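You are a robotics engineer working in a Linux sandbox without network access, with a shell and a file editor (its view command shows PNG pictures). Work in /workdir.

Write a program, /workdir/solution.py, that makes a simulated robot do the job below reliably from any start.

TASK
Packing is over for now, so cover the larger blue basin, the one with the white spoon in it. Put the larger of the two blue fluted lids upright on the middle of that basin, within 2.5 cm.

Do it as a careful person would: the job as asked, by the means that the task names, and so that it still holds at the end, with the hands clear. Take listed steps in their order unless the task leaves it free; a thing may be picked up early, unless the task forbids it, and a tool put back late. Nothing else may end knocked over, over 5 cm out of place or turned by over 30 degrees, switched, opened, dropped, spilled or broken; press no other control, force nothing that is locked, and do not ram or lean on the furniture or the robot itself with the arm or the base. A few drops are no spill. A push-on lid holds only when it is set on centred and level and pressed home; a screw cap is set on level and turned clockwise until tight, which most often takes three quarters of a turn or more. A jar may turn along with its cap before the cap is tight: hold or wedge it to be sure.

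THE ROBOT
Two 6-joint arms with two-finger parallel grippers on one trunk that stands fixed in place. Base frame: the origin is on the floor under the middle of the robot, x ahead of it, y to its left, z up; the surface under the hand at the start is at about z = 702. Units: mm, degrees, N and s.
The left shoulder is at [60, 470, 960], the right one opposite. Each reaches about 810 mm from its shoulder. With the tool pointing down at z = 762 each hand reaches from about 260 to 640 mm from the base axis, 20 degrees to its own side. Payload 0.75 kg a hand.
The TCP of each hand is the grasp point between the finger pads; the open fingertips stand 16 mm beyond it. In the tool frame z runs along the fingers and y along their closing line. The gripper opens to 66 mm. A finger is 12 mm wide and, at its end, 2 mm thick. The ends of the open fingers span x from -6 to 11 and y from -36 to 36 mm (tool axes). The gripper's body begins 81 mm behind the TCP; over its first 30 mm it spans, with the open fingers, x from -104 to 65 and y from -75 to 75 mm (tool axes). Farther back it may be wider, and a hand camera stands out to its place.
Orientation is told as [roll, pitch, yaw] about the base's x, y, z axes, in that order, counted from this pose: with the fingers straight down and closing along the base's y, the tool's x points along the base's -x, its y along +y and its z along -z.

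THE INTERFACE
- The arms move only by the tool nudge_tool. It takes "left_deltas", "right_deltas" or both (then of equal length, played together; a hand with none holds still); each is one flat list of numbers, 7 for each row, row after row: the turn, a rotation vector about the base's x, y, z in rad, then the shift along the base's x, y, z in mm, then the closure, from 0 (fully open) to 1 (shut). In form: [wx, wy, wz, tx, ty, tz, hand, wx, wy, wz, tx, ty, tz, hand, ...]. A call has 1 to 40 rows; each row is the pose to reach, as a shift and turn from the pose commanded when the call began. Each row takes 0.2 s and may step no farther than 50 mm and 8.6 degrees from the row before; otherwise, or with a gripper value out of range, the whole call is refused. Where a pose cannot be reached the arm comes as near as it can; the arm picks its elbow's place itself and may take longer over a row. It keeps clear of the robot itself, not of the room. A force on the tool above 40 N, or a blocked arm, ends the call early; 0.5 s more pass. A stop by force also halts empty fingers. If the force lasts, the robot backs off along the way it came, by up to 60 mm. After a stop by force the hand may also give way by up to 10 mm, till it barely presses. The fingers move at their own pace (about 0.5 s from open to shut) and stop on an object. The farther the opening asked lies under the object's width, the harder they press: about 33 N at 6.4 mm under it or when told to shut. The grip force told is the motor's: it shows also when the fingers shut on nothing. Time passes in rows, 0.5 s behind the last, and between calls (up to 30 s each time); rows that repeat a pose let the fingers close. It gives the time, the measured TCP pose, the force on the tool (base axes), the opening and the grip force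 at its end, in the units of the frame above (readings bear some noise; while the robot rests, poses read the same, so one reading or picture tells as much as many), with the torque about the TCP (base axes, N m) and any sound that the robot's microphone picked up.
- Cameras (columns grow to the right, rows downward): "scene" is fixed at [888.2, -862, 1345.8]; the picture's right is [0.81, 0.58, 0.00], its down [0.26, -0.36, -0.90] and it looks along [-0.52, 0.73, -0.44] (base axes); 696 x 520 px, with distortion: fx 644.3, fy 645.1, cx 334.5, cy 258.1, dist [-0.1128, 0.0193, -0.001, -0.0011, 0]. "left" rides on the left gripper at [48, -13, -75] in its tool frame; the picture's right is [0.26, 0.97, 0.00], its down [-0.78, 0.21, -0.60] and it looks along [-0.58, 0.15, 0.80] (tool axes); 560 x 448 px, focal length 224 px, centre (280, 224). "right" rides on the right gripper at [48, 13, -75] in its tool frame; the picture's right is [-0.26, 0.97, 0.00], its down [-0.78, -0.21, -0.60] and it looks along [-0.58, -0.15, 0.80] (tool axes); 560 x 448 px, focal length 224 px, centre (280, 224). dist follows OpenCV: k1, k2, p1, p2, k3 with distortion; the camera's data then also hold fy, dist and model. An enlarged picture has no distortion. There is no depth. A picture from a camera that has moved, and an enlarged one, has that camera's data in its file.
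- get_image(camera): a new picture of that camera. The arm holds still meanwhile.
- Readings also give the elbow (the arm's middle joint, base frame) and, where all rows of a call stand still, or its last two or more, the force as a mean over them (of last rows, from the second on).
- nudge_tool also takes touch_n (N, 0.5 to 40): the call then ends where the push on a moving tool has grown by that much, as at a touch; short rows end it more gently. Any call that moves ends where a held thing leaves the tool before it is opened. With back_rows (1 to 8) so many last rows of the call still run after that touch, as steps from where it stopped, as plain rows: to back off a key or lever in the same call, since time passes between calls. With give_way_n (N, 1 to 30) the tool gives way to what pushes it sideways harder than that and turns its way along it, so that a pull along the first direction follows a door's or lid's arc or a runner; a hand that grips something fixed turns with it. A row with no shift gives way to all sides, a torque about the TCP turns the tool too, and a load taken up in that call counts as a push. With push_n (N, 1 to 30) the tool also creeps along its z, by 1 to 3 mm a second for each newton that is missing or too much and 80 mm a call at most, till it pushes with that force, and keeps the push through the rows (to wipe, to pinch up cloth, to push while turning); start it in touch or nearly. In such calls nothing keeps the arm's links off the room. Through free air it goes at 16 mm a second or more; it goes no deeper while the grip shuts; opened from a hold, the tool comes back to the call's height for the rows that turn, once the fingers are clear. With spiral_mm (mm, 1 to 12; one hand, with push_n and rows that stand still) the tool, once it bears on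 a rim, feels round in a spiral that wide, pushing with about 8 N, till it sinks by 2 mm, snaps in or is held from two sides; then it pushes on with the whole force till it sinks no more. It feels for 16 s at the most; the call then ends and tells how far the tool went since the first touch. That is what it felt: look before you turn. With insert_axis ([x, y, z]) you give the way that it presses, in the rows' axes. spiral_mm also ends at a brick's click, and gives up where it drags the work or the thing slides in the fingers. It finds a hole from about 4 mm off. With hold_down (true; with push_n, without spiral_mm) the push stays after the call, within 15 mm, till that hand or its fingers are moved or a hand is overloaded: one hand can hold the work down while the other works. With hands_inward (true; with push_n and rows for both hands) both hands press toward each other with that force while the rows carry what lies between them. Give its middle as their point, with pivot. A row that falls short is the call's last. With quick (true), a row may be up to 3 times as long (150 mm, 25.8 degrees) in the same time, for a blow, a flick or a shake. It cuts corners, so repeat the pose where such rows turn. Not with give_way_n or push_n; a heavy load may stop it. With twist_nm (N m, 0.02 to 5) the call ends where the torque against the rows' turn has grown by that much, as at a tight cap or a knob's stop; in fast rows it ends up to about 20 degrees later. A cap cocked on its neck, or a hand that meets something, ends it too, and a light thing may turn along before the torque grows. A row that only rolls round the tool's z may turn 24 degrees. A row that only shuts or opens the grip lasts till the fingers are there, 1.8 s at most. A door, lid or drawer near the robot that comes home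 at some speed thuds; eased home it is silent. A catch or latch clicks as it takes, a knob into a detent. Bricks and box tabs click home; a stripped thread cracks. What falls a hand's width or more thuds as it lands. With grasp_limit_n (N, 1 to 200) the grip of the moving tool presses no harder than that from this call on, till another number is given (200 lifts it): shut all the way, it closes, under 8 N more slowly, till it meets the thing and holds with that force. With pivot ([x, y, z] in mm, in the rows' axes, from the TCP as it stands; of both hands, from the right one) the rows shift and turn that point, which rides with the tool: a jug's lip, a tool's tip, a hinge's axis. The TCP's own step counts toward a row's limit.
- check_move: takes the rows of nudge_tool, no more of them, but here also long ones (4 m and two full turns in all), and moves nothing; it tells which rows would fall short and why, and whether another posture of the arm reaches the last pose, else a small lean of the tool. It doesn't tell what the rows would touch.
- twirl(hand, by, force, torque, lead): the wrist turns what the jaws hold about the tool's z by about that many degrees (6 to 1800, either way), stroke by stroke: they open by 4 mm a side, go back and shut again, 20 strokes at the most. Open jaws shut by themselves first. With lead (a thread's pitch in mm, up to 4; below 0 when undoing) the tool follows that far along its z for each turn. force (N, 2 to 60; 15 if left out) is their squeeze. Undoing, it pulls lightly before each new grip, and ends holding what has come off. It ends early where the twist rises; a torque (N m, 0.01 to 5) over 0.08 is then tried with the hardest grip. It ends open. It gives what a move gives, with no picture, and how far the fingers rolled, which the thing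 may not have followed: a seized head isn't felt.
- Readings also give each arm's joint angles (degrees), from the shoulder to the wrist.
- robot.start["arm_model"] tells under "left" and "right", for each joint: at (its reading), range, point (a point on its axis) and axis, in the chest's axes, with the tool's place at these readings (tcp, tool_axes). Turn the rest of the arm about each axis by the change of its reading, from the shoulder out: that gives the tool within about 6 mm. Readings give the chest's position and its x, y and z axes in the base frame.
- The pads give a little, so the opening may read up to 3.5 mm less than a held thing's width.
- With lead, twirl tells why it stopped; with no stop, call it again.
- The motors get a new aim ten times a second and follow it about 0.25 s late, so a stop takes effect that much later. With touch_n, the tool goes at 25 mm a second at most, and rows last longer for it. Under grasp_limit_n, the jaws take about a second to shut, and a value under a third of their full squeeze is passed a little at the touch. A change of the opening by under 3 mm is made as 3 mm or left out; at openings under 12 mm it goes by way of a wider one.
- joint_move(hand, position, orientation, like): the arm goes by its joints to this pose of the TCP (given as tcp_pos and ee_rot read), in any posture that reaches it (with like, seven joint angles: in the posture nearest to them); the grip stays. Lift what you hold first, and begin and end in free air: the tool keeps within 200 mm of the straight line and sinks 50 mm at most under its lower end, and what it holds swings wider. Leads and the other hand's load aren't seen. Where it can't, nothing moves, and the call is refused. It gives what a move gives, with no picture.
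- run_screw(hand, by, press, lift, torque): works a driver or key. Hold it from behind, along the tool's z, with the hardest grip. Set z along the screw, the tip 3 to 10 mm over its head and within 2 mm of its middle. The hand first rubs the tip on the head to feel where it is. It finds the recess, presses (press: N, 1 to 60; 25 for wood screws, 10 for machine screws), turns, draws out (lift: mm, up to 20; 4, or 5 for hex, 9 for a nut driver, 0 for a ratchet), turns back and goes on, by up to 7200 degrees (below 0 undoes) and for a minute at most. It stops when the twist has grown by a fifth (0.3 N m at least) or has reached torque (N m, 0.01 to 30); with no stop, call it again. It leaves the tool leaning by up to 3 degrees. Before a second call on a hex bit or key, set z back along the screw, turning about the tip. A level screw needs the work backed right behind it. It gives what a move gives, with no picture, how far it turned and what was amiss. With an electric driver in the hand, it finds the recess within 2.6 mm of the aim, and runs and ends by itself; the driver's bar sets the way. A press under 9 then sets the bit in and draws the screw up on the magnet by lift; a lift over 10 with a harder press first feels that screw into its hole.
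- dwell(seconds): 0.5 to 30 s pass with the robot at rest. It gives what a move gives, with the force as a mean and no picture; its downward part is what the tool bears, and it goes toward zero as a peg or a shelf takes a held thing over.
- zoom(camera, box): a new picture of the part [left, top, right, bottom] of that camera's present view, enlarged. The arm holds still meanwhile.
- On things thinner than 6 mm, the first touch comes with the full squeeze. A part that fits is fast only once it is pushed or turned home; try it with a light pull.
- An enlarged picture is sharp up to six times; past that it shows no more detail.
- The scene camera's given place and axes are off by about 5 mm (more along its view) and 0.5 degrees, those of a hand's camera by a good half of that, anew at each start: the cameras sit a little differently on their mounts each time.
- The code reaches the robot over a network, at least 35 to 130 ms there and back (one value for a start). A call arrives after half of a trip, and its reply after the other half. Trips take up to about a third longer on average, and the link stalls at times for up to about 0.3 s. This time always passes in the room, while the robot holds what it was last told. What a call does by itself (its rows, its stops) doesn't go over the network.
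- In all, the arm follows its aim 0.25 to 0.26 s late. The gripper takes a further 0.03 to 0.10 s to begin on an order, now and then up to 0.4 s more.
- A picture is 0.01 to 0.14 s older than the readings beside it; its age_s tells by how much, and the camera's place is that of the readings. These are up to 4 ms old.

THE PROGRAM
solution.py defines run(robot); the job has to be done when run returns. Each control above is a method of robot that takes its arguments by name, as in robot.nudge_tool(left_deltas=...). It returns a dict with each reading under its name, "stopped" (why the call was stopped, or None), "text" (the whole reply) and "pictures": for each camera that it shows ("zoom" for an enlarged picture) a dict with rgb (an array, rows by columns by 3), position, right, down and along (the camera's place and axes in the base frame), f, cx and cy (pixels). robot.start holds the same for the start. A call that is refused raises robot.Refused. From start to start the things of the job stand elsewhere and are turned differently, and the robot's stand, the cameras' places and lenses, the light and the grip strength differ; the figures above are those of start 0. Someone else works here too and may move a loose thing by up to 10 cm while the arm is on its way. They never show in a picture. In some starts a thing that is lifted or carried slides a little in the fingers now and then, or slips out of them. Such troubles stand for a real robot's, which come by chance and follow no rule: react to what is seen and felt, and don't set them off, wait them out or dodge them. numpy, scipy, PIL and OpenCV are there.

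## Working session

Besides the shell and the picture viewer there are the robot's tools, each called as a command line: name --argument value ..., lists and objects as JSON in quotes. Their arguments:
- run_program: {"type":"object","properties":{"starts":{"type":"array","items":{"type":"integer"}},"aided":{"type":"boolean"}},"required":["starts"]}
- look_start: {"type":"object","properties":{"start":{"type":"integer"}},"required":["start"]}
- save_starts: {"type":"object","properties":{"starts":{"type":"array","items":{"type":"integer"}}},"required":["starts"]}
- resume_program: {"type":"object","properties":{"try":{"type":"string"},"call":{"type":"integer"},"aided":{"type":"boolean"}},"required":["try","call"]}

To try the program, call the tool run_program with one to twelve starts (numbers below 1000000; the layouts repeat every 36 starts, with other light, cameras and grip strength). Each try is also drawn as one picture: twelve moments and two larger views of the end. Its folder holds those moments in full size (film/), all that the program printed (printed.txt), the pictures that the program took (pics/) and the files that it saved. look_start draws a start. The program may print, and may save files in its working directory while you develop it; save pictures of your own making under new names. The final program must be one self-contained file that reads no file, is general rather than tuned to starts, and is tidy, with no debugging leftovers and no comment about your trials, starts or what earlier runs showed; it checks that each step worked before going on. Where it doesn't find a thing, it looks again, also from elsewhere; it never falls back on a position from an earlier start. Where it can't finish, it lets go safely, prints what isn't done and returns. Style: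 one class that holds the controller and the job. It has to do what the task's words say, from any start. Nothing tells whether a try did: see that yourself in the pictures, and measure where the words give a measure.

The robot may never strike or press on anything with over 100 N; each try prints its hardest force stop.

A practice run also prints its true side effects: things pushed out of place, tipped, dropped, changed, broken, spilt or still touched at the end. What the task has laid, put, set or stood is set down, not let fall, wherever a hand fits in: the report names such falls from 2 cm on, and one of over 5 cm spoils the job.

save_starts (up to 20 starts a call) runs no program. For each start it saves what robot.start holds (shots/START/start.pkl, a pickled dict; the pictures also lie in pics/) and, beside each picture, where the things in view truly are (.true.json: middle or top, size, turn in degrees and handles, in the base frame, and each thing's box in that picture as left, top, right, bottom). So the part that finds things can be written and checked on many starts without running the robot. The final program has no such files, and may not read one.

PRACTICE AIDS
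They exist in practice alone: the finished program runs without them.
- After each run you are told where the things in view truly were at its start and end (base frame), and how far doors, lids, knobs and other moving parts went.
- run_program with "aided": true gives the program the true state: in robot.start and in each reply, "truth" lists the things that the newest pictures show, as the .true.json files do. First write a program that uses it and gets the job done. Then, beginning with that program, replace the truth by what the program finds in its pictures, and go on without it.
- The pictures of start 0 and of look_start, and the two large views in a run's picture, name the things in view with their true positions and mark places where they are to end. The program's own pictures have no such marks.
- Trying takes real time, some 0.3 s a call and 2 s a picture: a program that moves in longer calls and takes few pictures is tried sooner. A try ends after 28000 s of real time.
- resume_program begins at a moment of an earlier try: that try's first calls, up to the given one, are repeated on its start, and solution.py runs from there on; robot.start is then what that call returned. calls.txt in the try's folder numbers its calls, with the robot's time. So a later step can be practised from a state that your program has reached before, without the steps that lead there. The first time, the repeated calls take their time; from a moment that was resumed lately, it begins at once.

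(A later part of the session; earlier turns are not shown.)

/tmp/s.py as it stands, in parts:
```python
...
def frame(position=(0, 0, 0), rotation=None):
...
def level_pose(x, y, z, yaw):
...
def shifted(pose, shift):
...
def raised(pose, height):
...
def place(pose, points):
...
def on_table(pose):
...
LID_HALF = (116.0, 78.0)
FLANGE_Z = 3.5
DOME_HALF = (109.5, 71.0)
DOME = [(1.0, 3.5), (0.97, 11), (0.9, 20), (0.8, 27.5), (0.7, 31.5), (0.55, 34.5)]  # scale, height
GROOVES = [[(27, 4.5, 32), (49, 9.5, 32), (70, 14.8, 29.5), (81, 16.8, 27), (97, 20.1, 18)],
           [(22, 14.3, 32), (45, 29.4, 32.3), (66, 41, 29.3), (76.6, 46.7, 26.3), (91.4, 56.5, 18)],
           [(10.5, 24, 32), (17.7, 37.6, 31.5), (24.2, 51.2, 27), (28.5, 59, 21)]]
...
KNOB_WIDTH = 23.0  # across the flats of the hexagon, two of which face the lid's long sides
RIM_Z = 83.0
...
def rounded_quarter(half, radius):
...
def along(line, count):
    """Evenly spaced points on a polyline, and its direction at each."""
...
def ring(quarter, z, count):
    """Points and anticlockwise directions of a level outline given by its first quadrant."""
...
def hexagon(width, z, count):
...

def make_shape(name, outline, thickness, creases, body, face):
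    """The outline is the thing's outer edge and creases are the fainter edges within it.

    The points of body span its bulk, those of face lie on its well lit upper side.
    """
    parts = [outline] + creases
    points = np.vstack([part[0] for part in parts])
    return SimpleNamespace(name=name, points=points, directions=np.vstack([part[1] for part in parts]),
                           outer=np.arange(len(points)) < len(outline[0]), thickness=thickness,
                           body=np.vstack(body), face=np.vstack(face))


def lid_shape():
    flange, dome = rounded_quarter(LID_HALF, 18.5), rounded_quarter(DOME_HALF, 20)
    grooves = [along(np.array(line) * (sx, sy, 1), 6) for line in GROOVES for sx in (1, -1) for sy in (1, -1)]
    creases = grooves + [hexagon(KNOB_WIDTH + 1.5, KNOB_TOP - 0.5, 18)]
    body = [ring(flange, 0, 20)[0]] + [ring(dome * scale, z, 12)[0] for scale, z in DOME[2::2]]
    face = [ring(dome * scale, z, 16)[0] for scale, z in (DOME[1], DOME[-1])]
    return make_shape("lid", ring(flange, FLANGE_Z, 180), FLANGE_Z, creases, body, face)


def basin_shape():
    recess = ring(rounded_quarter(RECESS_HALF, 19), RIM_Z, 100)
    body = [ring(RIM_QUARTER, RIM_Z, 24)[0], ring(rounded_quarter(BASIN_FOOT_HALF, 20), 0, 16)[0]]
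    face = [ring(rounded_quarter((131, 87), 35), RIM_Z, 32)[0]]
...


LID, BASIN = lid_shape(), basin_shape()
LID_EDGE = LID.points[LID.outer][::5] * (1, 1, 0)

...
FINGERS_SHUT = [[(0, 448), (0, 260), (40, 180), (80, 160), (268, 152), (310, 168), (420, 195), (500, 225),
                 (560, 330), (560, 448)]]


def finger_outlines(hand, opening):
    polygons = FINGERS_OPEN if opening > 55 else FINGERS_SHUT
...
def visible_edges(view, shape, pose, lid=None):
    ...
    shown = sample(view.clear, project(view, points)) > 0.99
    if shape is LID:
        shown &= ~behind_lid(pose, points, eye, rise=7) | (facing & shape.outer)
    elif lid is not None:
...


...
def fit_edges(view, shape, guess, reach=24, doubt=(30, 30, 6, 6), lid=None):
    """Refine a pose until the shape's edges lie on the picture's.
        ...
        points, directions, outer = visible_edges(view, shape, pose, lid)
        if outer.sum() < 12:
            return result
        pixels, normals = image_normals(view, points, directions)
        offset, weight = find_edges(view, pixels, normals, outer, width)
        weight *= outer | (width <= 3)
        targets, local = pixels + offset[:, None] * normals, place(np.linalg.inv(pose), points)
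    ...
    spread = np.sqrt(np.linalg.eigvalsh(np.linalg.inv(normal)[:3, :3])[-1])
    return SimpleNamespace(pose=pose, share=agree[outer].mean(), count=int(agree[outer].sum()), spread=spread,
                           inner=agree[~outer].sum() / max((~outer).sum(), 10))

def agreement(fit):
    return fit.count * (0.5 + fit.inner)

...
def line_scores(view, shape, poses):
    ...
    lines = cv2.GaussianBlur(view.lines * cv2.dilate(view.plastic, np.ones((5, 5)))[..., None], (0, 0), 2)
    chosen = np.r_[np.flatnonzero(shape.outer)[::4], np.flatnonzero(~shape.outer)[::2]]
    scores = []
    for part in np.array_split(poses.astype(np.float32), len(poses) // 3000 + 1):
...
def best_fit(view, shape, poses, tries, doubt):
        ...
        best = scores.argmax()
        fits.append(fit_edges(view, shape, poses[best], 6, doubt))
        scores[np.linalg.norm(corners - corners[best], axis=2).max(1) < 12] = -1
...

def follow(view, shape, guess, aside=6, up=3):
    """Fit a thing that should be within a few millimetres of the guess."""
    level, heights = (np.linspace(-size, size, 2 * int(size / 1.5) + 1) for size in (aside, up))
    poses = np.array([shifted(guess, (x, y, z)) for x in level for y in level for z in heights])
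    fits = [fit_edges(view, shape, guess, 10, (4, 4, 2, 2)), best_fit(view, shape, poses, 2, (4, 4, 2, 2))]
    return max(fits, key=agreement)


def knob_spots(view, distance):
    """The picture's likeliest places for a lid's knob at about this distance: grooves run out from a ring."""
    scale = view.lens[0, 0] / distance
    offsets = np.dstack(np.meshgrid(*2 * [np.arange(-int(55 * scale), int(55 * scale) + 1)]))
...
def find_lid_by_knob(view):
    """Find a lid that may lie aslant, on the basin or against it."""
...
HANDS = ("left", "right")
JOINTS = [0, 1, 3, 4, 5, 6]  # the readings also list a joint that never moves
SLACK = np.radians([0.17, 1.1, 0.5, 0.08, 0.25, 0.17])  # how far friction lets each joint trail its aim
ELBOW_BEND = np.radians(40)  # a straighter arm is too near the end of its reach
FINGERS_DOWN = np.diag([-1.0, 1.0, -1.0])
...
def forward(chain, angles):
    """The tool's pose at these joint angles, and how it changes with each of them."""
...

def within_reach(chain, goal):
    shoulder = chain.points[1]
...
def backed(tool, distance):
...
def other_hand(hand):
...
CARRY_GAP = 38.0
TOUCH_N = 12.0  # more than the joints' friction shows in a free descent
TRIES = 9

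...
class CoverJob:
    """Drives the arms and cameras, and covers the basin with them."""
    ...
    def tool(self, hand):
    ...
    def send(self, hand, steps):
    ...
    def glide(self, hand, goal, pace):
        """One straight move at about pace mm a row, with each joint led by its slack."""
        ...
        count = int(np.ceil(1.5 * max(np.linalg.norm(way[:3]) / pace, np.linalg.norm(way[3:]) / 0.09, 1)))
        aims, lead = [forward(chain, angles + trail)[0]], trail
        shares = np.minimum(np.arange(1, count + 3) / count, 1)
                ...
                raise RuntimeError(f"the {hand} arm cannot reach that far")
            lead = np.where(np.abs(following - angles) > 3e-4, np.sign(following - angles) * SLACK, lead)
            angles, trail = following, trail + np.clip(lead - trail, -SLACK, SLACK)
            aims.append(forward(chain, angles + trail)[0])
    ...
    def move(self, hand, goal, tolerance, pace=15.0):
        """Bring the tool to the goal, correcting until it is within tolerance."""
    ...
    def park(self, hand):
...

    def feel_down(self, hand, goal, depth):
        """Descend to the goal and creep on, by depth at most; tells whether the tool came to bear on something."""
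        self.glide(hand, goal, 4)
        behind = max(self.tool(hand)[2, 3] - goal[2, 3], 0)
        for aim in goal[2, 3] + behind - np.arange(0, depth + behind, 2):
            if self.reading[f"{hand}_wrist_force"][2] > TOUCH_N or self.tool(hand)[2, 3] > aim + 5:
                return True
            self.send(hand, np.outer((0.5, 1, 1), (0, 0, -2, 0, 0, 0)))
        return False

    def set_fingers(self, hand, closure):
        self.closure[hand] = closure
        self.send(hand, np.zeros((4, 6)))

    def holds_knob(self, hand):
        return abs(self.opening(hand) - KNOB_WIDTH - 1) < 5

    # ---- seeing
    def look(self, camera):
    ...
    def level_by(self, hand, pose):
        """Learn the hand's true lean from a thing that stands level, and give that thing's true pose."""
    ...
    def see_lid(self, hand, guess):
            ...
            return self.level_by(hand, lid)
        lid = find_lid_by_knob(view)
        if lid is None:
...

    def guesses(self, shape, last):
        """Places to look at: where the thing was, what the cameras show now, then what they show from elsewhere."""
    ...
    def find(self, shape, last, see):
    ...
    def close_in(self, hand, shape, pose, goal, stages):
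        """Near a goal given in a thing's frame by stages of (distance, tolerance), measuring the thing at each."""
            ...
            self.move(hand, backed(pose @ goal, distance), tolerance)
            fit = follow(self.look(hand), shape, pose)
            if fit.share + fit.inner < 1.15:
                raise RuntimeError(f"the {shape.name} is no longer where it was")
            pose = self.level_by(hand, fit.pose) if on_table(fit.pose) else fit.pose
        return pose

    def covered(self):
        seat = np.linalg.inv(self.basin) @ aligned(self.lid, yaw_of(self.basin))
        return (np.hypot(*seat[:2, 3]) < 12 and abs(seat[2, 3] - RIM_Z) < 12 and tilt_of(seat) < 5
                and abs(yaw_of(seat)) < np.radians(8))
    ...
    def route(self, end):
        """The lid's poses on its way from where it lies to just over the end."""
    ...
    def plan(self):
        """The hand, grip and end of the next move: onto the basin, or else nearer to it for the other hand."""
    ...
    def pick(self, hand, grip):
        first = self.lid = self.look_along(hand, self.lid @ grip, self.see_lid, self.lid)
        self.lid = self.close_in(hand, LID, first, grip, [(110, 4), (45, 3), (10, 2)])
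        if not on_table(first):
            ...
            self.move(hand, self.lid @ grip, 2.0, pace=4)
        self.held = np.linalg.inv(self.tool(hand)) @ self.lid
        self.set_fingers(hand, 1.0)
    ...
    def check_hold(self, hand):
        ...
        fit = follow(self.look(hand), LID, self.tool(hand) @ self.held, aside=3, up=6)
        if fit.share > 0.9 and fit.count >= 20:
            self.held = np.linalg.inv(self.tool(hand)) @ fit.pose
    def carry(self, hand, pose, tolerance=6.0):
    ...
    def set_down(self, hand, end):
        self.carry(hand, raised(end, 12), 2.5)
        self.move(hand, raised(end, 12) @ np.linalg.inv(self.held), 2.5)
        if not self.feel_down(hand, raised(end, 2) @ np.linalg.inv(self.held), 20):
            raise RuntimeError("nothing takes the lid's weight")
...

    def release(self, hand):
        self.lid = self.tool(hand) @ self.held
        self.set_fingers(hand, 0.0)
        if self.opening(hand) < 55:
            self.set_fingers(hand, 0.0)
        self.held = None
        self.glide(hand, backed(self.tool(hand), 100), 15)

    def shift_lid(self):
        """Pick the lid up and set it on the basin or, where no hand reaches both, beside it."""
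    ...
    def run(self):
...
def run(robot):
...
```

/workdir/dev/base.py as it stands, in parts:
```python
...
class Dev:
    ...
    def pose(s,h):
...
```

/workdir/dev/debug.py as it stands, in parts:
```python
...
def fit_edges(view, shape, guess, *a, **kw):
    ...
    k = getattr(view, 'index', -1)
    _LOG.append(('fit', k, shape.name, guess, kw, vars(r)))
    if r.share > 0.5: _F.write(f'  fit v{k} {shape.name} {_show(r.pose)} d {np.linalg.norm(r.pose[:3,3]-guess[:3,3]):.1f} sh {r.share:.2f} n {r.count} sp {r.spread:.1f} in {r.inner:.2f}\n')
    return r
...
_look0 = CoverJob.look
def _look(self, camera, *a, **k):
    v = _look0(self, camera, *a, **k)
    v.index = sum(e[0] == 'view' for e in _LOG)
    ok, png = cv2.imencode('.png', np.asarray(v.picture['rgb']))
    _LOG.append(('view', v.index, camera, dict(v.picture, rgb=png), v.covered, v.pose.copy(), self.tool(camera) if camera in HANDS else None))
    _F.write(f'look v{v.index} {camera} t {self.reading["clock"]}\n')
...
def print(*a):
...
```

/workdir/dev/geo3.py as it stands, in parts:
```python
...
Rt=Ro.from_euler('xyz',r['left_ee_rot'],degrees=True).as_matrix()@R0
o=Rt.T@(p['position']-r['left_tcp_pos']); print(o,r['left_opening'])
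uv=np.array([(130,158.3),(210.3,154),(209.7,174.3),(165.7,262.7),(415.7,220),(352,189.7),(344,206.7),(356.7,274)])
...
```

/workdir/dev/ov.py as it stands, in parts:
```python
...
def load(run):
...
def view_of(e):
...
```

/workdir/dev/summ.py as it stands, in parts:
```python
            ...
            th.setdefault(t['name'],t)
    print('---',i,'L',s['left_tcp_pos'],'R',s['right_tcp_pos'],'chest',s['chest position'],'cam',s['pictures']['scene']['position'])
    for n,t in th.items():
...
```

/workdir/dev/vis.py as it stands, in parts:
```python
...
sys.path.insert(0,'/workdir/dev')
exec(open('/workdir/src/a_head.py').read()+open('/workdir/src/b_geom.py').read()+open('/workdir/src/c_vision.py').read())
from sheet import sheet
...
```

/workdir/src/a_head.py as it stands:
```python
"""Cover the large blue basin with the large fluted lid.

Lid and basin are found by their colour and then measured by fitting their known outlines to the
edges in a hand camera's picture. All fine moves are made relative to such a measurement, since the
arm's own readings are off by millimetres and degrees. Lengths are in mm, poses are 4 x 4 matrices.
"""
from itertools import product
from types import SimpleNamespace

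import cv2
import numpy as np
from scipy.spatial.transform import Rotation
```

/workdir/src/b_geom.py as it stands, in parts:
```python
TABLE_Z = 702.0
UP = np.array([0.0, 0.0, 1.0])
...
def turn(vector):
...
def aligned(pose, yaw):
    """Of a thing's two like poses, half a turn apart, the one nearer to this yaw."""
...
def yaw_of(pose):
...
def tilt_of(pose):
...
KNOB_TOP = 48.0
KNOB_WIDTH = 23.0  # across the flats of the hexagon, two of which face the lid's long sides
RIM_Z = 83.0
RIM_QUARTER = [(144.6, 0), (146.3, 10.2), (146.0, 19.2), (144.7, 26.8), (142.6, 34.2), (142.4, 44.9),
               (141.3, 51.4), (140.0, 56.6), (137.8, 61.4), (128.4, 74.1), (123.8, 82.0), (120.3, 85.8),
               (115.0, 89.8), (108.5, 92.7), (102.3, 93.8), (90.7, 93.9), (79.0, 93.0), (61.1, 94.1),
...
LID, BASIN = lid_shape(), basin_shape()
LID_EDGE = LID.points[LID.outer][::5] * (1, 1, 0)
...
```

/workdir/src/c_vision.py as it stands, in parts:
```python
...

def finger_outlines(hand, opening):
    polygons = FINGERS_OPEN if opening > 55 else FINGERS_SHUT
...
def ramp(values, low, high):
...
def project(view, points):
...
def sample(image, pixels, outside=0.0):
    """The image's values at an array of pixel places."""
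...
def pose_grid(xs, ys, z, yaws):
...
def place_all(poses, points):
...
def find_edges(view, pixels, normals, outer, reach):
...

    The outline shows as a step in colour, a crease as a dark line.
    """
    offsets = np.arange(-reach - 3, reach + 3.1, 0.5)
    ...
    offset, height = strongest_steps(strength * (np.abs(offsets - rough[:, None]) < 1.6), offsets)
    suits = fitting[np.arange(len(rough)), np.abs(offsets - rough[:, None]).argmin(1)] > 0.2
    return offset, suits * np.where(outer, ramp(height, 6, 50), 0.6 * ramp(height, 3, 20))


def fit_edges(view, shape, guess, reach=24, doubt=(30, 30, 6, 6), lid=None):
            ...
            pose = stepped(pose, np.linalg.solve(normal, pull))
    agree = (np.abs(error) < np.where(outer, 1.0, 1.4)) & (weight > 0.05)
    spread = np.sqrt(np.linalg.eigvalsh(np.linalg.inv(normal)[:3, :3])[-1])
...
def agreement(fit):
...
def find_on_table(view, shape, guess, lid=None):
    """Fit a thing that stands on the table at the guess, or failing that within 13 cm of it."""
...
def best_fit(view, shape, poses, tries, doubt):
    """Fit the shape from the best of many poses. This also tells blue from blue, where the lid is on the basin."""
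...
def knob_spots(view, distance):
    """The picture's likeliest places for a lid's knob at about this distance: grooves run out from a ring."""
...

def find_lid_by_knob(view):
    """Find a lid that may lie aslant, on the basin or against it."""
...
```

```bash
cd /workdir && python3 - <<'E'
p='src/b_geom.py'; s=open(p).read()
s=s.replace("RIM_Z = 83.0\n","RIM_Z = 83.0\nSEAT_Z = 80.0  # of the lid's foot when it lies on the basin\n")
open(p,'w').write(s)

p='src/c_vision.py'; s=open(p).read()
s=s.replace('''    The outline shows as a step in colour, a crease as a dark line.
''','''    The outline shows as a step in colour, a crease as a dark line. Against more of the same plastic an
    outline is easily taken for another edge, so it counts less there.
''')
s=s.replace('''    suits = fitting[np.arange(len(rough)), np.abs(offsets - rough[:, None]).argmin(1)] > 0.2
    return offset, suits * np.where(outer, ramp(height, 6, 50), 0.6 * ramp(height, 3, 20))''',
'''    suits = fitting[np.arange(len(rough)), np.abs(offsets - rough[:, None]).argmin(1)] > 0.2
    alike = sample(view.plastic, pixels + (offset[:, None] + 3) * normals)
    return offset, suits * np.where(outer, ramp(height, 6, 50) * (1 - ALIKE * alike), 0.6 * ramp(height, 3, 20))''')
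s=s.replace("def finger_outlines","ALIKE = 0.7\n\n\ndef finger_outlines")
s=s.replace("agree = (np.abs(error) < np.where(outer, 1.0, 1.4)) & (weight > 0.05)","agree = (np.abs(error) < np.where(outer, 1.0, 1.4)) & (weight > 0.02)")
i=s.index("def find_lid_by_knob")
s=s[:i]+'''def fits_by_knob(view):
    """Fits of a lid at any slant, from the places where its knob may be."""
    eye = view.pose[:3, 3]
    tilts = [(x, y, 0) for x in range(-48, 49, 8) for y in range(-48, 49, 8) if np.hypot(x, y) < 50]
    axes = (turn(np.radians(tilts))[:, None] @ turn(np.radians(np.arange(0, 180, 5))[:, None] * UP)).reshape(-1, 3, 3)
    for spot in knob_spots(view, 1.05 * (eye[2] - TABLE_Z - 95)):
        ray = view.pose[:3, :3] @ np.linalg.solve(view.lens, np.r_[spot, 1])
        knobs = eye + ray * ((TABLE_Z + np.arange(45, 150, 12) - eye[2]) / ray[2])[:, None]
        poses = np.tile(np.eye(4), (len(knobs), len(axes), 1, 1))
        poses[..., :3, :3], poses[..., :3, 3] = axes, knobs[:, None] - (KNOB_TOP - 3) * axes[:, :, 2]
        poses = poses.reshape(-1, 4, 4)
        poses = poses[place_all(poses, LID_EDGE[::3])[..., 2].min(1) > TABLE_Z - 20]
        poses = poses[sample(view.blue, project(view, place_all(poses, LID.face[:16])), 1).mean(1) > 0.6]
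        if len(poses):
            yield best_fit(view, LID, poses, 12, (30, 30, 10, 10))


def fit_on_basin(view, basin):
    """The best fit of a lid that lies flat on the basin's rim."""
    steps = np.arange(-60, 61, 4)
    poses = basin @ pose_grid(steps, steps, SEAT_Z, np.radians(np.arange(-30, 31, 3)))
    return best_fit(view, LID, poses, 4, (10, 0.4, 0.4, 5))
'''
open(p,'w').write(s)
E
cd dev && cat > t12.py <<'E'
from ov import *
import vis
def rel(b,p):
    s=np.linalg.inv(b)@aligned(p,yaw_of(b)); return f'{s[:3,3]} y{np.degrees(yaw_of(s)):.0f} t{tilt_of(s):.0f}'
for a in sys.argv[1:]:
    r,ks=a.split(':'); L=load(r); V=[e for e in L if e[0]=='view']
    for k in map(int,ks.split(',')):
        v=view_of(V[k]); g=[f[5]['pose'] for f in L if f[0]=='fit' and f[2]=='basin' and f[1]<=k and f[5]['share']>.9 and V[f[1]][2]==V[k][2]][-1]
        for al in (0.,.7,.85):
            vis.ALIKE=al
            b=find_on_table(v,BASIN,g)
            if b is None: b=g; print('nobasin',end='')
            f=fit_on_basin(v,b); K=list(fits_by_knob(v)); q=max(K,key=agreement) if K else None
            print(r[4:],k,al,'seat',rel(b,f.pose),f'{f.share:.2f}/{f.inner:.2f}/{agreement(f):.0f}','| free',q and rel(b,q.pose)+f' {q.share:.2f}/{q.inner:.2f}/{agreement(q):.0f}')
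E
python3 t12.py 008_start21:43,45,48,54,59,65 008_start3:32 008_start0:42,43,67,38,3 007_start33:18
```

```text
start21 43 0.0 seat [ 1.4 -1.9 79.7] y0 t0 0.77/0.30/95 | free [-6.1  1.8 69.6] y1 t2 0.75/0.54/118
start21 43 0.7 seat [ 1.4 -1.9 79.9] y0 t0 0.71/0.30/87 | free [-6.3  2.1 70.8] y1 t3 0.73/0.71/134
start21 43 0.85 seat [ 1.4 -1.9 80. ] y0 t0 0.70/0.30/86 | free [-6.6  2.1 71. ] y0 t3 0.70/0.70/128
start21 45 0.0 seat [-6.9  2.5 80. ] y1 t0 0.76/0.78/149 | free [-5.3  0.1 90.8] y0 t2 0.92/0.70/168
start21 45 0.7 seat [ 1.2 -2.  80. ] y0 t0 0.57/0.31/72 | free [-5.5  0.2 90.8] y0 t2 0.92/0.71/169
start21 45 0.85 seat [ 1.1 -2.  80. ] y0 t0 0.58/0.30/73 | free [-5.6  0.2 90.9] y0 t2 0.91/0.72/169
start21 48 0.0 seat [ 1.4 -2.  79.9] y0 t0 0.62/0.27/73 | free [-3.3 -0.5 89.8] y-0 t1 0.89/0.33/110
start21 48 0.7 seat [ 1.3 -2.  80. ] y0 t0 0.60/0.27/71 | free [-4.  -1.3 81.8] y0 t6 0.72/0.54/113
start21 48 0.85 seat [ 1.3 -2.  80. ] y0 t0 0.59/0.27/70 | free [-4.4 -1.1 81.8] y0 t6 0.63/0.61/106
start21 54 0.0 seat [ 1.4 -2.1 79.9] y0 t0 0.67/0.29/82 | free [-0.4  0.5 74.1] y-1 t6 0.66/0.65/119
start21 54 0.7 seat [ 1.3 -2.1 80. ] y0 t0 0.66/0.29/80 | free [-7.2  0.9 65.2] y1 t2 0.76/0.36/101
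start21 54 0.85 seat [ 1.3 -2.  80. ] y0 t0 0.63/0.29/77 | free [-7.1  1.4 67.2] y0 t3 0.73/0.48/109
start21 59 0.0 seat [ 1.3 -2.1 79.9] y0 t0 0.66/0.25/77 | free [-7.6  2.  66. ] y0 t2 0.68/0.51/107
start21 59 0.7 seat [ 1.3 -2.1 80. ] y0 t0 0.63/0.26/74 | free [-6.8  1.9 68.2] y0 t3 0.69/0.72/130
start21 59 0.85 seat [ 1.3 -2.1 80. ] y0 t0 0.63/0.27/75 | free [-6.6  1.7 68.4] y1 t2 0.74/0.73/140
start21 65 0.0 seat [ 1.3 -2.  79.9] y0 t0 0.62/0.29/74 | free [-6.2  0.  65.5] y1 t4 0.74/0.36/95
start21 65 0.7 seat [ 1.3 -2.  80. ] y0 t0 0.60/0.27/70 | free [-6.1  0.2 65.3] y1 t4 0.74/0.37/97
start21 65 0.85 seat [ 1.2 -2.  80. ] y0 t0 0.60/0.27/69 | free [-6.3  0.3 65. ] y0 t4 0.75/0.40/103
start3 32 0.0 seat [-1.6  9.6 80.2] y-3 t0 0.61/0.52/96 | free [-2.8  9.8 89. ] y-2 t6 0.69/0.66/122
start3 32 0.7 seat [ 1.4 15.9 80. ] y-0 t0 0.61/0.40/86 | free [-4.4  9.1 87.9] y-2 t9 0.71/0.60/119
start3 32 0.85 seat [ 1.4 15.9 80. ] y-0 t0 0.59/0.40/83 | free [-4.2  9.1 88.1] y-2 t8 0.71/0.58/116
start0 42 0.0 seat [ 2.2 17.2 81.1] y0 t0 0.83/0.18/48 | free [-33.6 152.   17.6] y2 t43 0.87/0.60/126
start0 42 0.7 seat [ 1.6 -0.6 80. ] y-2 t0 0.77/0.21/49 | free [-47.1 147.1  41.4] y5 t34 0.82/0.68/126
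start0 42 0.85 seat [ 1.7 -1.7 80. ] y0 t0 0.82/0.20/49 | free [-47.1 147.1  41.4] y5 t34 0.81/0.68/125
start0 43 0.0 seat [-0.3 -0.4 80.4] y-0 t0 0.74/0.37/80 | free [-49.  145.4  43.2] y6 t34 0.85/0.75/167
start0 43 0.7 seat [-0.9 -1.9 80.3] y0 t0 0.77/0.36/82 | free [-48.9 145.4  43.4] y6 t34 0.87/0.75/169
start0 43 0.85 seat [ 5.   6.7 79.9] y7 t0 0.56/0.34/59 | free [-48.9 145.4  43.4] y6 t34 0.87/0.75/169
start0 67 0.0 seat [-1.4  2.  79.8] y-0 t0 0.70/0.60/118 | free [ 1.2  2.  75.4] y-0 t3 0.76/0.69/140
start0 67 0.7 seat [-1.4  1.8 79.9] y-0 t0 0.65/0.71/121 | free [-1.8  0.3 83.6] y-1 t2 0.82/0.73/153
start0 67 0.85 seat [-1.8  1.1 80. ] y-1 t0 0.47/0.83/96 | free [-1.8  0.2 83.8] y-1 t2 0.82/0.77/157
start0 38 0.0 seat [28.5  5.4 80.3] y-4 t0 0.52/0.28/52 | free [36.6 45.5 79.5] y39 t53 0.53/0.23/55
start0 38 0.7 seat [ 1.4 -0.8 80. ] y-0 t0 0.65/0.23/56 | free [35.  43.9 82.9] y44 t51 0.54/0.28/59
start0 38 0.85 seat [ 1.7  2.  79.8] y-0 t0 0.67/0.20/57 | free [35.2 42.1 82.8] y46 t48 0.50/0.32/57
start0 3 0.0 seat [ 1.3 -1.9 80.4] y-0 t0 0.77/0.22/79 | free [ 74.1   6.7 116.7] y22 t42 0.45/0.36/54
start0 3 0.7 seat [-1.4 -1.8 80.1] y-0 t0 0.71/0.22/73 | free [ 77.2   8.5 106.1] y21 t42 0.45/0.41/57
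start0 3 0.85 seat [ 1.2 -1.8 80.2] y-0 t0 0.79/0.20/81 | free [ 72.    3.5 115.8] y21 t41 0.55/0.50/52
start33 18 0.0 seat [-1.   1.3 80.4] y0 t0 0.74/0.64/112 | free [-0.7  1.  82.3] y0 t1 0.85/0.67/131
start33 18 0.7 seat [-1.1  1.3 80.1] y0 t0 0.60/0.64/91 | free [-0.7  0.9 82.3] y0 t1 0.84/0.74/138
start33 18 0.85 seat [-0.5 -0.2 80. ] y-1 t0 0.51/0.67/81 | free [-0.6  0.9 82.4] y0 t1 0.83/0.75/138
```

```bash
cd /workdir && python3 -c "
import json,glob
f=sorted(glob.glob('runs/008_start0/pics/*true*'))
print(len(f),f[-3:])
print(json.load(open('shots/0/pics/000_scene.true.json'))['things'][0])
for x in f[40:46]:
    print(x,[t for t in json.load(open(x))['things'] if 'large fl' in t['name']])
"; ls runs/008_start0/pics | tail -4
```

```text
0 []
{'name': 'large fluted lid', 'centre': [329.0, 133.0, 726.0], 'size': [156.0, 232.0, 48.0], 'yaw': -90.0, 'tilt': 0, 'foot_top_z': [702.0, 750.0], 'handles': [[329.0, 133.0, 743.0]], 'box': [336, 259, 462, 318]}
255_right.json
255_right.png
256_right.json
256_right.png
```

```bash
cd /workdir && python3 - <<'E'
p='src/b_geom.py'; s=open(p).read()
i=s.index("def make_shape"); j=s.index("def basin_shape")
s=s[:i]+'''def make_shape(name, outline, thickness, creases, body, face):
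    """The outline is the thing's outer edge and creases are the fainter edges within it.

    The points of body span its bulk, those of face lie on its well lit upper side.
    """
    points, directions = (np.vstack(column) for column in zip(outline, *creases))
    return SimpleNamespace(name=name, points=points, directions=directions, thickness=thickness,
                           outer=np.arange(len(points)) < len(outline[0]), body=np.vstack(body), face=np.vstack(face))


def lid_shape(outline_points):
    flange, dome = rounded_quarter(LID_HALF, 18.5), rounded_quarter(DOME_HALF, 20)
    grooves = [along(np.array(line) * (sx, sy, 1), 6) for line in GROOVES for sx in (1, -1) for sy in (1, -1)]
    creases = grooves + [hexagon(KNOB_WIDTH + 1.5, KNOB_TOP - 0.5, 18)]
    body = [ring(flange, 0, 20)[0]] + [ring(dome * scale, z, 12)[0] for scale, z in DOME[2::2]]
    face = [ring(dome * scale, z, 16)[0] for scale, z in (DOME[1], DOME[-1])]
    return make_shape("lid", ring(flange, FLANGE_Z, outline_points), FLANGE_Z, creases, body, face)


'''+s[j:]
s=s.replace("LID, BASIN = lid_shape(), basin_shape()\n","LID, BASIN = lid_shape(180), basin_shape()\nFLUTES = lid_shape(0)  # the lid by its knob and grooves alone, for where the basin's edges crowd its outline\n")
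open(p,'w').write(s)

p='src/c_vision.py'; s=open(p).read()
s=s.replace("ALIKE = 0.7\n\n\n","").replace("ALIKE * alike","0.7 * alike")
s=s.replace("    if shape is LID:\n        shown &=",'    if shape is not BASIN:\n        shown &=')
s=s.replace("        if outer.sum() < 12:\n","        if len(points) < 20:\n")
s=s.replace("weight *= outer | (width <= 3)","weight *= outer | (width <= 3) | (shape is FLUTES)")
s=s.replace("share=agree[outer].mean(), count=int(agree[outer].sum()), spread=spread,\n                           inner=agree[~outer].sum() / max((~outer).sum(), 10))",
"spread=spread, count=agree[outer].sum(),\n                           share=agree[outer].sum() / max(outer.sum(), 10), inner=agree[~outer].sum() / max((~outer).sum(), 10))")
s=s.replace("return fit.count * (0.5 + fit.inner)","return (fit.count + 1) * (0.5 + fit.inner)")
s=s.replace("""    chosen = np.r_[np.flatnonzero(shape.outer)[::4], np.flatnonzero(~shape.outer)[::2]]
""","""    chosen = np.r_[np.flatnonzero(shape.outer)[::4], np.flatnonzero(~shape.outer)[::1 if shape is FLUTES else 2]]
""")
s=s.replace("fit_edges(view, shape, poses[best], 6, doubt)","fit_edges(view, shape, poses[best], 4 if shape is FLUTES else 6, doubt)")
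i=s.index("def follow("); j=s.index("def knob_spots")
s=s[:i]+'''def follow(view, shape, guess, aside=6, up=3):
    """Fit a thing that should be within a few millimetres of the guess."""
    level, heights = (np.linspace(-size, size, 2 * int(size / 1.5) + 1) for size in (aside, up))
    poses = np.array([shifted(guess, (x, y, z)) for x in level for y in level for z in heights])
    if shape is FLUTES:
        return best_fit(view, shape, poses, 3, FLAT_DOUBT)
    fits = [fit_edges(view, shape, guess, 10, (4, 4, 2, 2)), best_fit(view, shape, poses, 2, (4, 4, 2, 2))]
    return max(fits, key=agreement)


'''+s[j:]
s=s.replace("def finger_outlines","FLAT_DOUBT = (10, 0.4, 0.4, 5)  # for fits that keep a guess's height and tilt\n\n\ndef finger_outlines")
s=s.replace("(560, 330), (560, 448)]]\n\n\nFLAT","(560, 330), (560, 448)]]\nFLAT")
i=s.index("def fit_on_basin")
s=s[:i]+'''def fit_on_basin(view, basin):
    """The best fit of a lid that lies flat on the basin's rim."""
    steps = np.arange(-48, 49, 3)
    poses = basin @ pose_grid(steps, steps, SEAT_Z, np.radians(np.arange(-24, 25, 3)))
    return best_fit(view, FLUTES, poses, 6, FLAT_DOUBT)


def find_off_table(view, basin):
    """Find a lid that lies on the basin, in it or against it."""
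    flat = fit_on_basin(view, basin)
    aslant = [fit for fit in fits_by_knob(view) if fit.share > 0.5 and fit.count >= 55 and fit.inner > 0.45
              and place(fit.pose, LID_EDGE)[:, 2].min() > TABLE_Z - 25]
    if flat.inner > 0.55:
        aslant = [fit for fit in aslant if tilt_of(np.linalg.inv(basin) @ fit.pose) > 10 and fit.inner > flat.inner]
        if not aslant:
            return flat.pose
    return max(aslant, key=agreement).pose if aslant else None
'''
open(p,'w').write(s)

p='src/d_arm.py'; s=open(p).read()
s=s.replace("SLACK = np.radians([0.17, 1.1, 0.5, 0.08, 0.25, 0.17])  # how far friction lets each joint trail its aim\n","")
s=s.replace('''def within_reach''','''def slack(chain, tool):
    """How far friction lets each joint trail its aim; at the shoulder it grows with the arm's reach."""
    reach = np.linalg.norm(tool[:2, 3] - chain.points[1, :2])
    return np.radians([0.13, 0.45 + 0.0014 * reach, 0.28, 0.08, 0.12, 0.12])


def within_reach''')
open(p,'w').write(s)

p='src/e_job.py'; s=open(p).read()
s=s.replace("aims, lead = [forward(chain, angles + trail)[0]], trail","aims, lead, play = [forward(chain, angles + trail)[0]], trail, slack(chain, goal)")
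s=s.replace("np.sign(following - angles) * SLACK, lead)","np.sign(following - angles) * play, lead)").replace("np.clip(lead - trail, -SLACK, SLACK)","np.clip(lead - trail, -play, play)")
i=s.index("    def feel_down"); j=s.index("    def set_fingers")
s=s[:i]+'''    def feel_down(self, hand, goal, depth):
        """Descend to the goal and creep on, by depth at most; tells whether the tool came to bear on something.

        The press is then eased off, or the fingers would drag the lid along as they open or shut.
        """
        self.glide(hand, goal, 4)
        aim, touched = max(self.tool(hand)[2, 3], goal[2, 3]), False
        while True:
            touched = self.reading[f"{hand}_wrist_force"][2] > TOUCH_N or self.tool(hand)[2, 3] > aim + 7
            if touched or self.tool(hand)[2, 3] < goal[2, 3] - depth:
                break
            self.send(hand, np.outer((0.5, 1, 1), (0, 0, -2, 0, 0, 0)))
            aim -= 2
        self.glide(hand, raised(self.tool(hand), 1.5), 4)
        return touched

'''+s[j:]
s=s.replace("aim, touched = max(self.tool(hand)[2, 3], goal[2, 3]), False","aim = self.tool(hand)[2, 3]")
s=s.replace("TOUCH_N = 12.0","TOUCH_N = 11.0")
i=s.index("        lid = find_lid_by_knob(view)"); j=s.index("    def guesses")
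s=s[:i]+'''        basin = find_on_table(view, BASIN, self.basin)
        lid = find_off_table(view, self.basin if basin is None else basin)
        if lid is not None and basin is not None:
            self.basin = self.level_by(hand, basin)
            lid = self.basin @ np.linalg.inv(basin) @ lid
        return None if lid is None else aligned(lid, yaw_of(guess))

'''+s[j:]
s=s.replace('''            fit = follow(self.look(hand), shape, pose)
            if fit.share + fit.inner < 1.15:
                raise RuntimeError(f"the {shape.name} is no longer where it was")
            pose = self.level_by(hand, fit.pose) if on_table(fit.pose) else fit.pose
''','''            fit = follow(self.look(hand), shape, pose)
            if fit.share + fit.inner < (0.35 if shape is FLUTES else 1.15):
                raise RuntimeError(f"the {shape.name} is no longer where it was")
            pose = fit.pose if shape is FLUTES else self.level_by(hand, fit.pose)
''')
i=s.index("        self.lid = self.close_in(hand, LID"); j=s.index("        self.held = np.linalg.inv(self.tool(hand)) @ self.lid")
s=s[:i]+'''        self.lid = self.close_in(hand, LID if on_table(first) else FLUTES, first, grip, [(110, 5), (45, 4), (12, 3)])
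        if not on_table(first):
            self.basin = shifted(self.basin, self.lid[:3, 3] - first[:3, 3])
        self.move(hand, backed(self.lid @ grip, 12), 2.5)
        self.feel_down(hand, self.lid @ frame((0, 0, 3)) @ grip, 7)
'''+s[j:]
s=s.replace('''        self.carry(hand, raised(end, 12), 2.5)
        self.move(hand, raised(end, 12) @ np.linalg.inv(self.held), 2.5)
        if not self.feel_down(hand, raised(end, 2) @ np.linalg.inv(self.held), 20):''','''        self.carry(hand, raised(end, 14), 3.0)
        if not self.feel_down(hand, raised(end, 1) @ np.linalg.inv(self.held), 20):''')
i=s.index("    def release"); j=s.index("    def shift_lid")
s=s[:i]+'''    def release(self, hand):
        """Free the knob, and open the fingers wide only once they are clear of the dome."""
        self.lid, self.held = self.tool(hand) @ self.held, None
        self.set_fingers(hand, 0.42)
        self.glide(hand, backed(self.tool(hand), 30), 8)
        self.set_fingers(hand, 0.0)
        self.glide(hand, backed(self.tool(hand), 70), 15)

'''+s[j:]
s=s.replace("if fit.share > 0.9 and fit.count >= 20:","if fit.share > 0.85 and fit.count >= 20:")
s=s.replace("abs(seat[2, 3] - RIM_Z) < 12","abs(seat[2, 3] - SEAT_Z) < 12")
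s=s.replace("TRIES = 9","TRIES = 12")
open(p,'w').write(s)

p='dev/debug.py'; s=open(p).read()
s=s.replace("if r.share > 0.5: _F.write","if r.share > 0.5 or shape is FLUTES and r.inner > .3: _F.write").replace("_LOG.append(('fit', k, shape.name, guess, kw, vars(r)))","_LOG.append(('fit', k, shape.name, guess, dict(kw, flutes=shape is FLUTES), vars(r)))")
s=s.replace('''    v = _look0(self, camera, *a, **k)
''','''    g0 = self.robot.get_image; got = []
    class R:
        def get_image(_, **kw): got.append(g0(**kw)); return got[0]
    r0 = self.robot; self.robot = R()
    try: v = _look0(self, camera, *a, **k)
    finally: self.robot = r0
    tr = got[0].get('truth') or []
    if isinstance(tr, dict): tr = tr.get('things', [])
    tr = {t['name']: t for t in tr if t['name'].startswith('large')}
    now = ' '.join(f"{n[6]}:{t['centre']} y{t['yaw']} t{t['tilt']}" for n, t in sorted(tr.items()))
    if len(tr) == 2 and now != getattr(self, '_now', None) and not any(self.closure.values()): _F.write('TRUE ' + now + '\\n'); self._now = now
''')
s=s.replace("self.tool(camera) if camera in HANDS else None))","self.tool(camera) if camera in HANDS else None, tr))")
open(p,'w').write(s)
E
cat > dev/drops.py <<'E'


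# ==== experiment: forced drops
def _drop(job, dx, dy, yaw, gap):
    hand, grip, end = job.plan()
    if on_table(end): job.shift_lid(); return False
    job.park(other_hand(hand)); job.pick(hand, grip)
    where = shifted(raised(job.basin, RIM_Z), (dx, dy, 0)) @ level_pose(0, 0, 0, np.radians(yaw))
    for pose in job.route(raised(job.basin, RIM_Z)): job.carry(hand, pose)
    job.carry(hand, raised(where, max(gap, 30))); job.carry(hand, raised(where, gap))
    _F.write(f'DROP {dx} {dy} {yaw} {gap}\n')
    job.release(hand)
    return True
def _exp(robot):
    job = CoverJob(robot)
    rng = np.random.default_rng(int(abs(robot.start['left_tcp_pos'][0] * 10 + robot.start['right_tcp_pos'][2] * 1000)))
    job.basin = job.find(BASIN, None, job.see_basin); job.lid = job.find(LID, None, job.see_lid)
    n = 0
    for _ in range(7):
        dy = rng.choice(DYS) + rng.uniform(-8, 8); dx = -dy * rng.uniform(-0.1, 0.45)
        try:
            if not _drop(job, round(dx), round(dy), round(rng.uniform(-4, 4)), 38):
                job.lid = job.find(LID, job.lid, job.see_lid); continue
            n += 1
        except RuntimeError as e: print('setup', e)
        job.run()
        if n >= 3 or not job.covered(): break
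DYS = [15, 30, 45, 60, 75, 90, 105]
_run0 = _exp
E
cat > build.sh <<'E'
#!/bin/bash
cd /workdir
cat src/a_head.py src/b_geom.py src/c_vision.py > /tmp/s.py
printf '\n\n' >> /tmp/s.py
cat src/d_arm.py >> /tmp/s.py
printf '\n\n' >> /tmp/s.py
cat src/e_job.py >> /tmp/s.py
[ "$1" = final ] || cat dev/debug.py >> /tmp/s.py
[ -n "$1" -a "$1" != final ] && cat dev/$1.py >> /tmp/s.py
python3 - <<'P'
import re
s=open('/tmp/s.py').read()
s=re.sub(r'\n{4,}','\n\n\n',s)
open('/workdir/solution.py','w').write(s)
compile(s,'solution.py','exec')
P
E
./build.sh drops; cd dev; sed -i 's/for al in (0.,.7,.85):/for al in (0,):/' t12.py; python3 t12.py 008_start21:43,45,48,54,59,65 008_start3:32 008_start0:42,43,67,38,3 007_start33:18
```

```text
start21 43 0 seat [-6.4  2.  80. ] y0 t0 0.00/0.71/1 | free [-6.3  2.1 70.8] y1 t3 0.73/0.71/135
start21 45 0 seat [-6.3  1.5 80. ] y1 t0 0.00/0.79/1 | free [-5.5  0.2 90.8] y0 t2 0.92/0.71/170
start21 48 0 seat [-6.6  2.2 80. ] y1 t0 0.00/0.76/1 | free [-4.  -1.3 81.8] y0 t6 0.72/0.54/114
start21 54 0 seat [-6.2  1.7 80. ] y1 t0 0.00/0.74/1 | free [-7.2  0.9 65.2] y1 t2 0.76/0.36/101
start21 59 0 seat [-6.3  1.9 80. ] y1 t0 0.00/0.82/1 | free [-6.8  1.9 68.2] y0 t3 0.69/0.72/132
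start21 65 0 seat [-6.2  1.6 80. ] y1 t0 0.00/0.69/1 | free [-6.1  0.2 65.3] y1 t4 0.74/0.37/98
start3 32 0 seat [-4.5  8.  80. ] y-3 t0 0.00/0.80/1 | free [-4.4  9.1 87.9] y-2 t9 0.71/0.60/120
start0 42 0 seat [ 45.4 -42.4  80. ] y22 t0 0.00/0.36/1 | free [-47.1 147.1  41.4] y5 t34 0.82/0.68/128
start0 43 0 seat [51.8 -4.3 79.8] y27 t0 0.00/0.44/1 | free [-48.9 145.4  43.4] y6 t34 0.87/0.75/170
start0 67 0 seat [-2.  1. 80.] y-0 t0 0.00/0.84/1 | free [-1.8  0.3 83.6] y-1 t2 0.82/0.73/154
start0 38 0 seat [24.6  2.1 80. ] y-21 t0 0.00/0.36/1 | free [35.  43.9 82.9] y44 t51 0.54/0.28/60
start0 3 0 seat [-21.8  45.7  79.9] y-21 t0 0.00/0.40/1 | free [ 77.2   8.5 106.1] y21 t42 0.45/0.41/58
start33 18 0 seat [-0.8  0.2 80.1] y-0 t0 0.00/0.80/1 | free [-0.7  0.9 82.3] y0 t1 0.84/0.74/139
```

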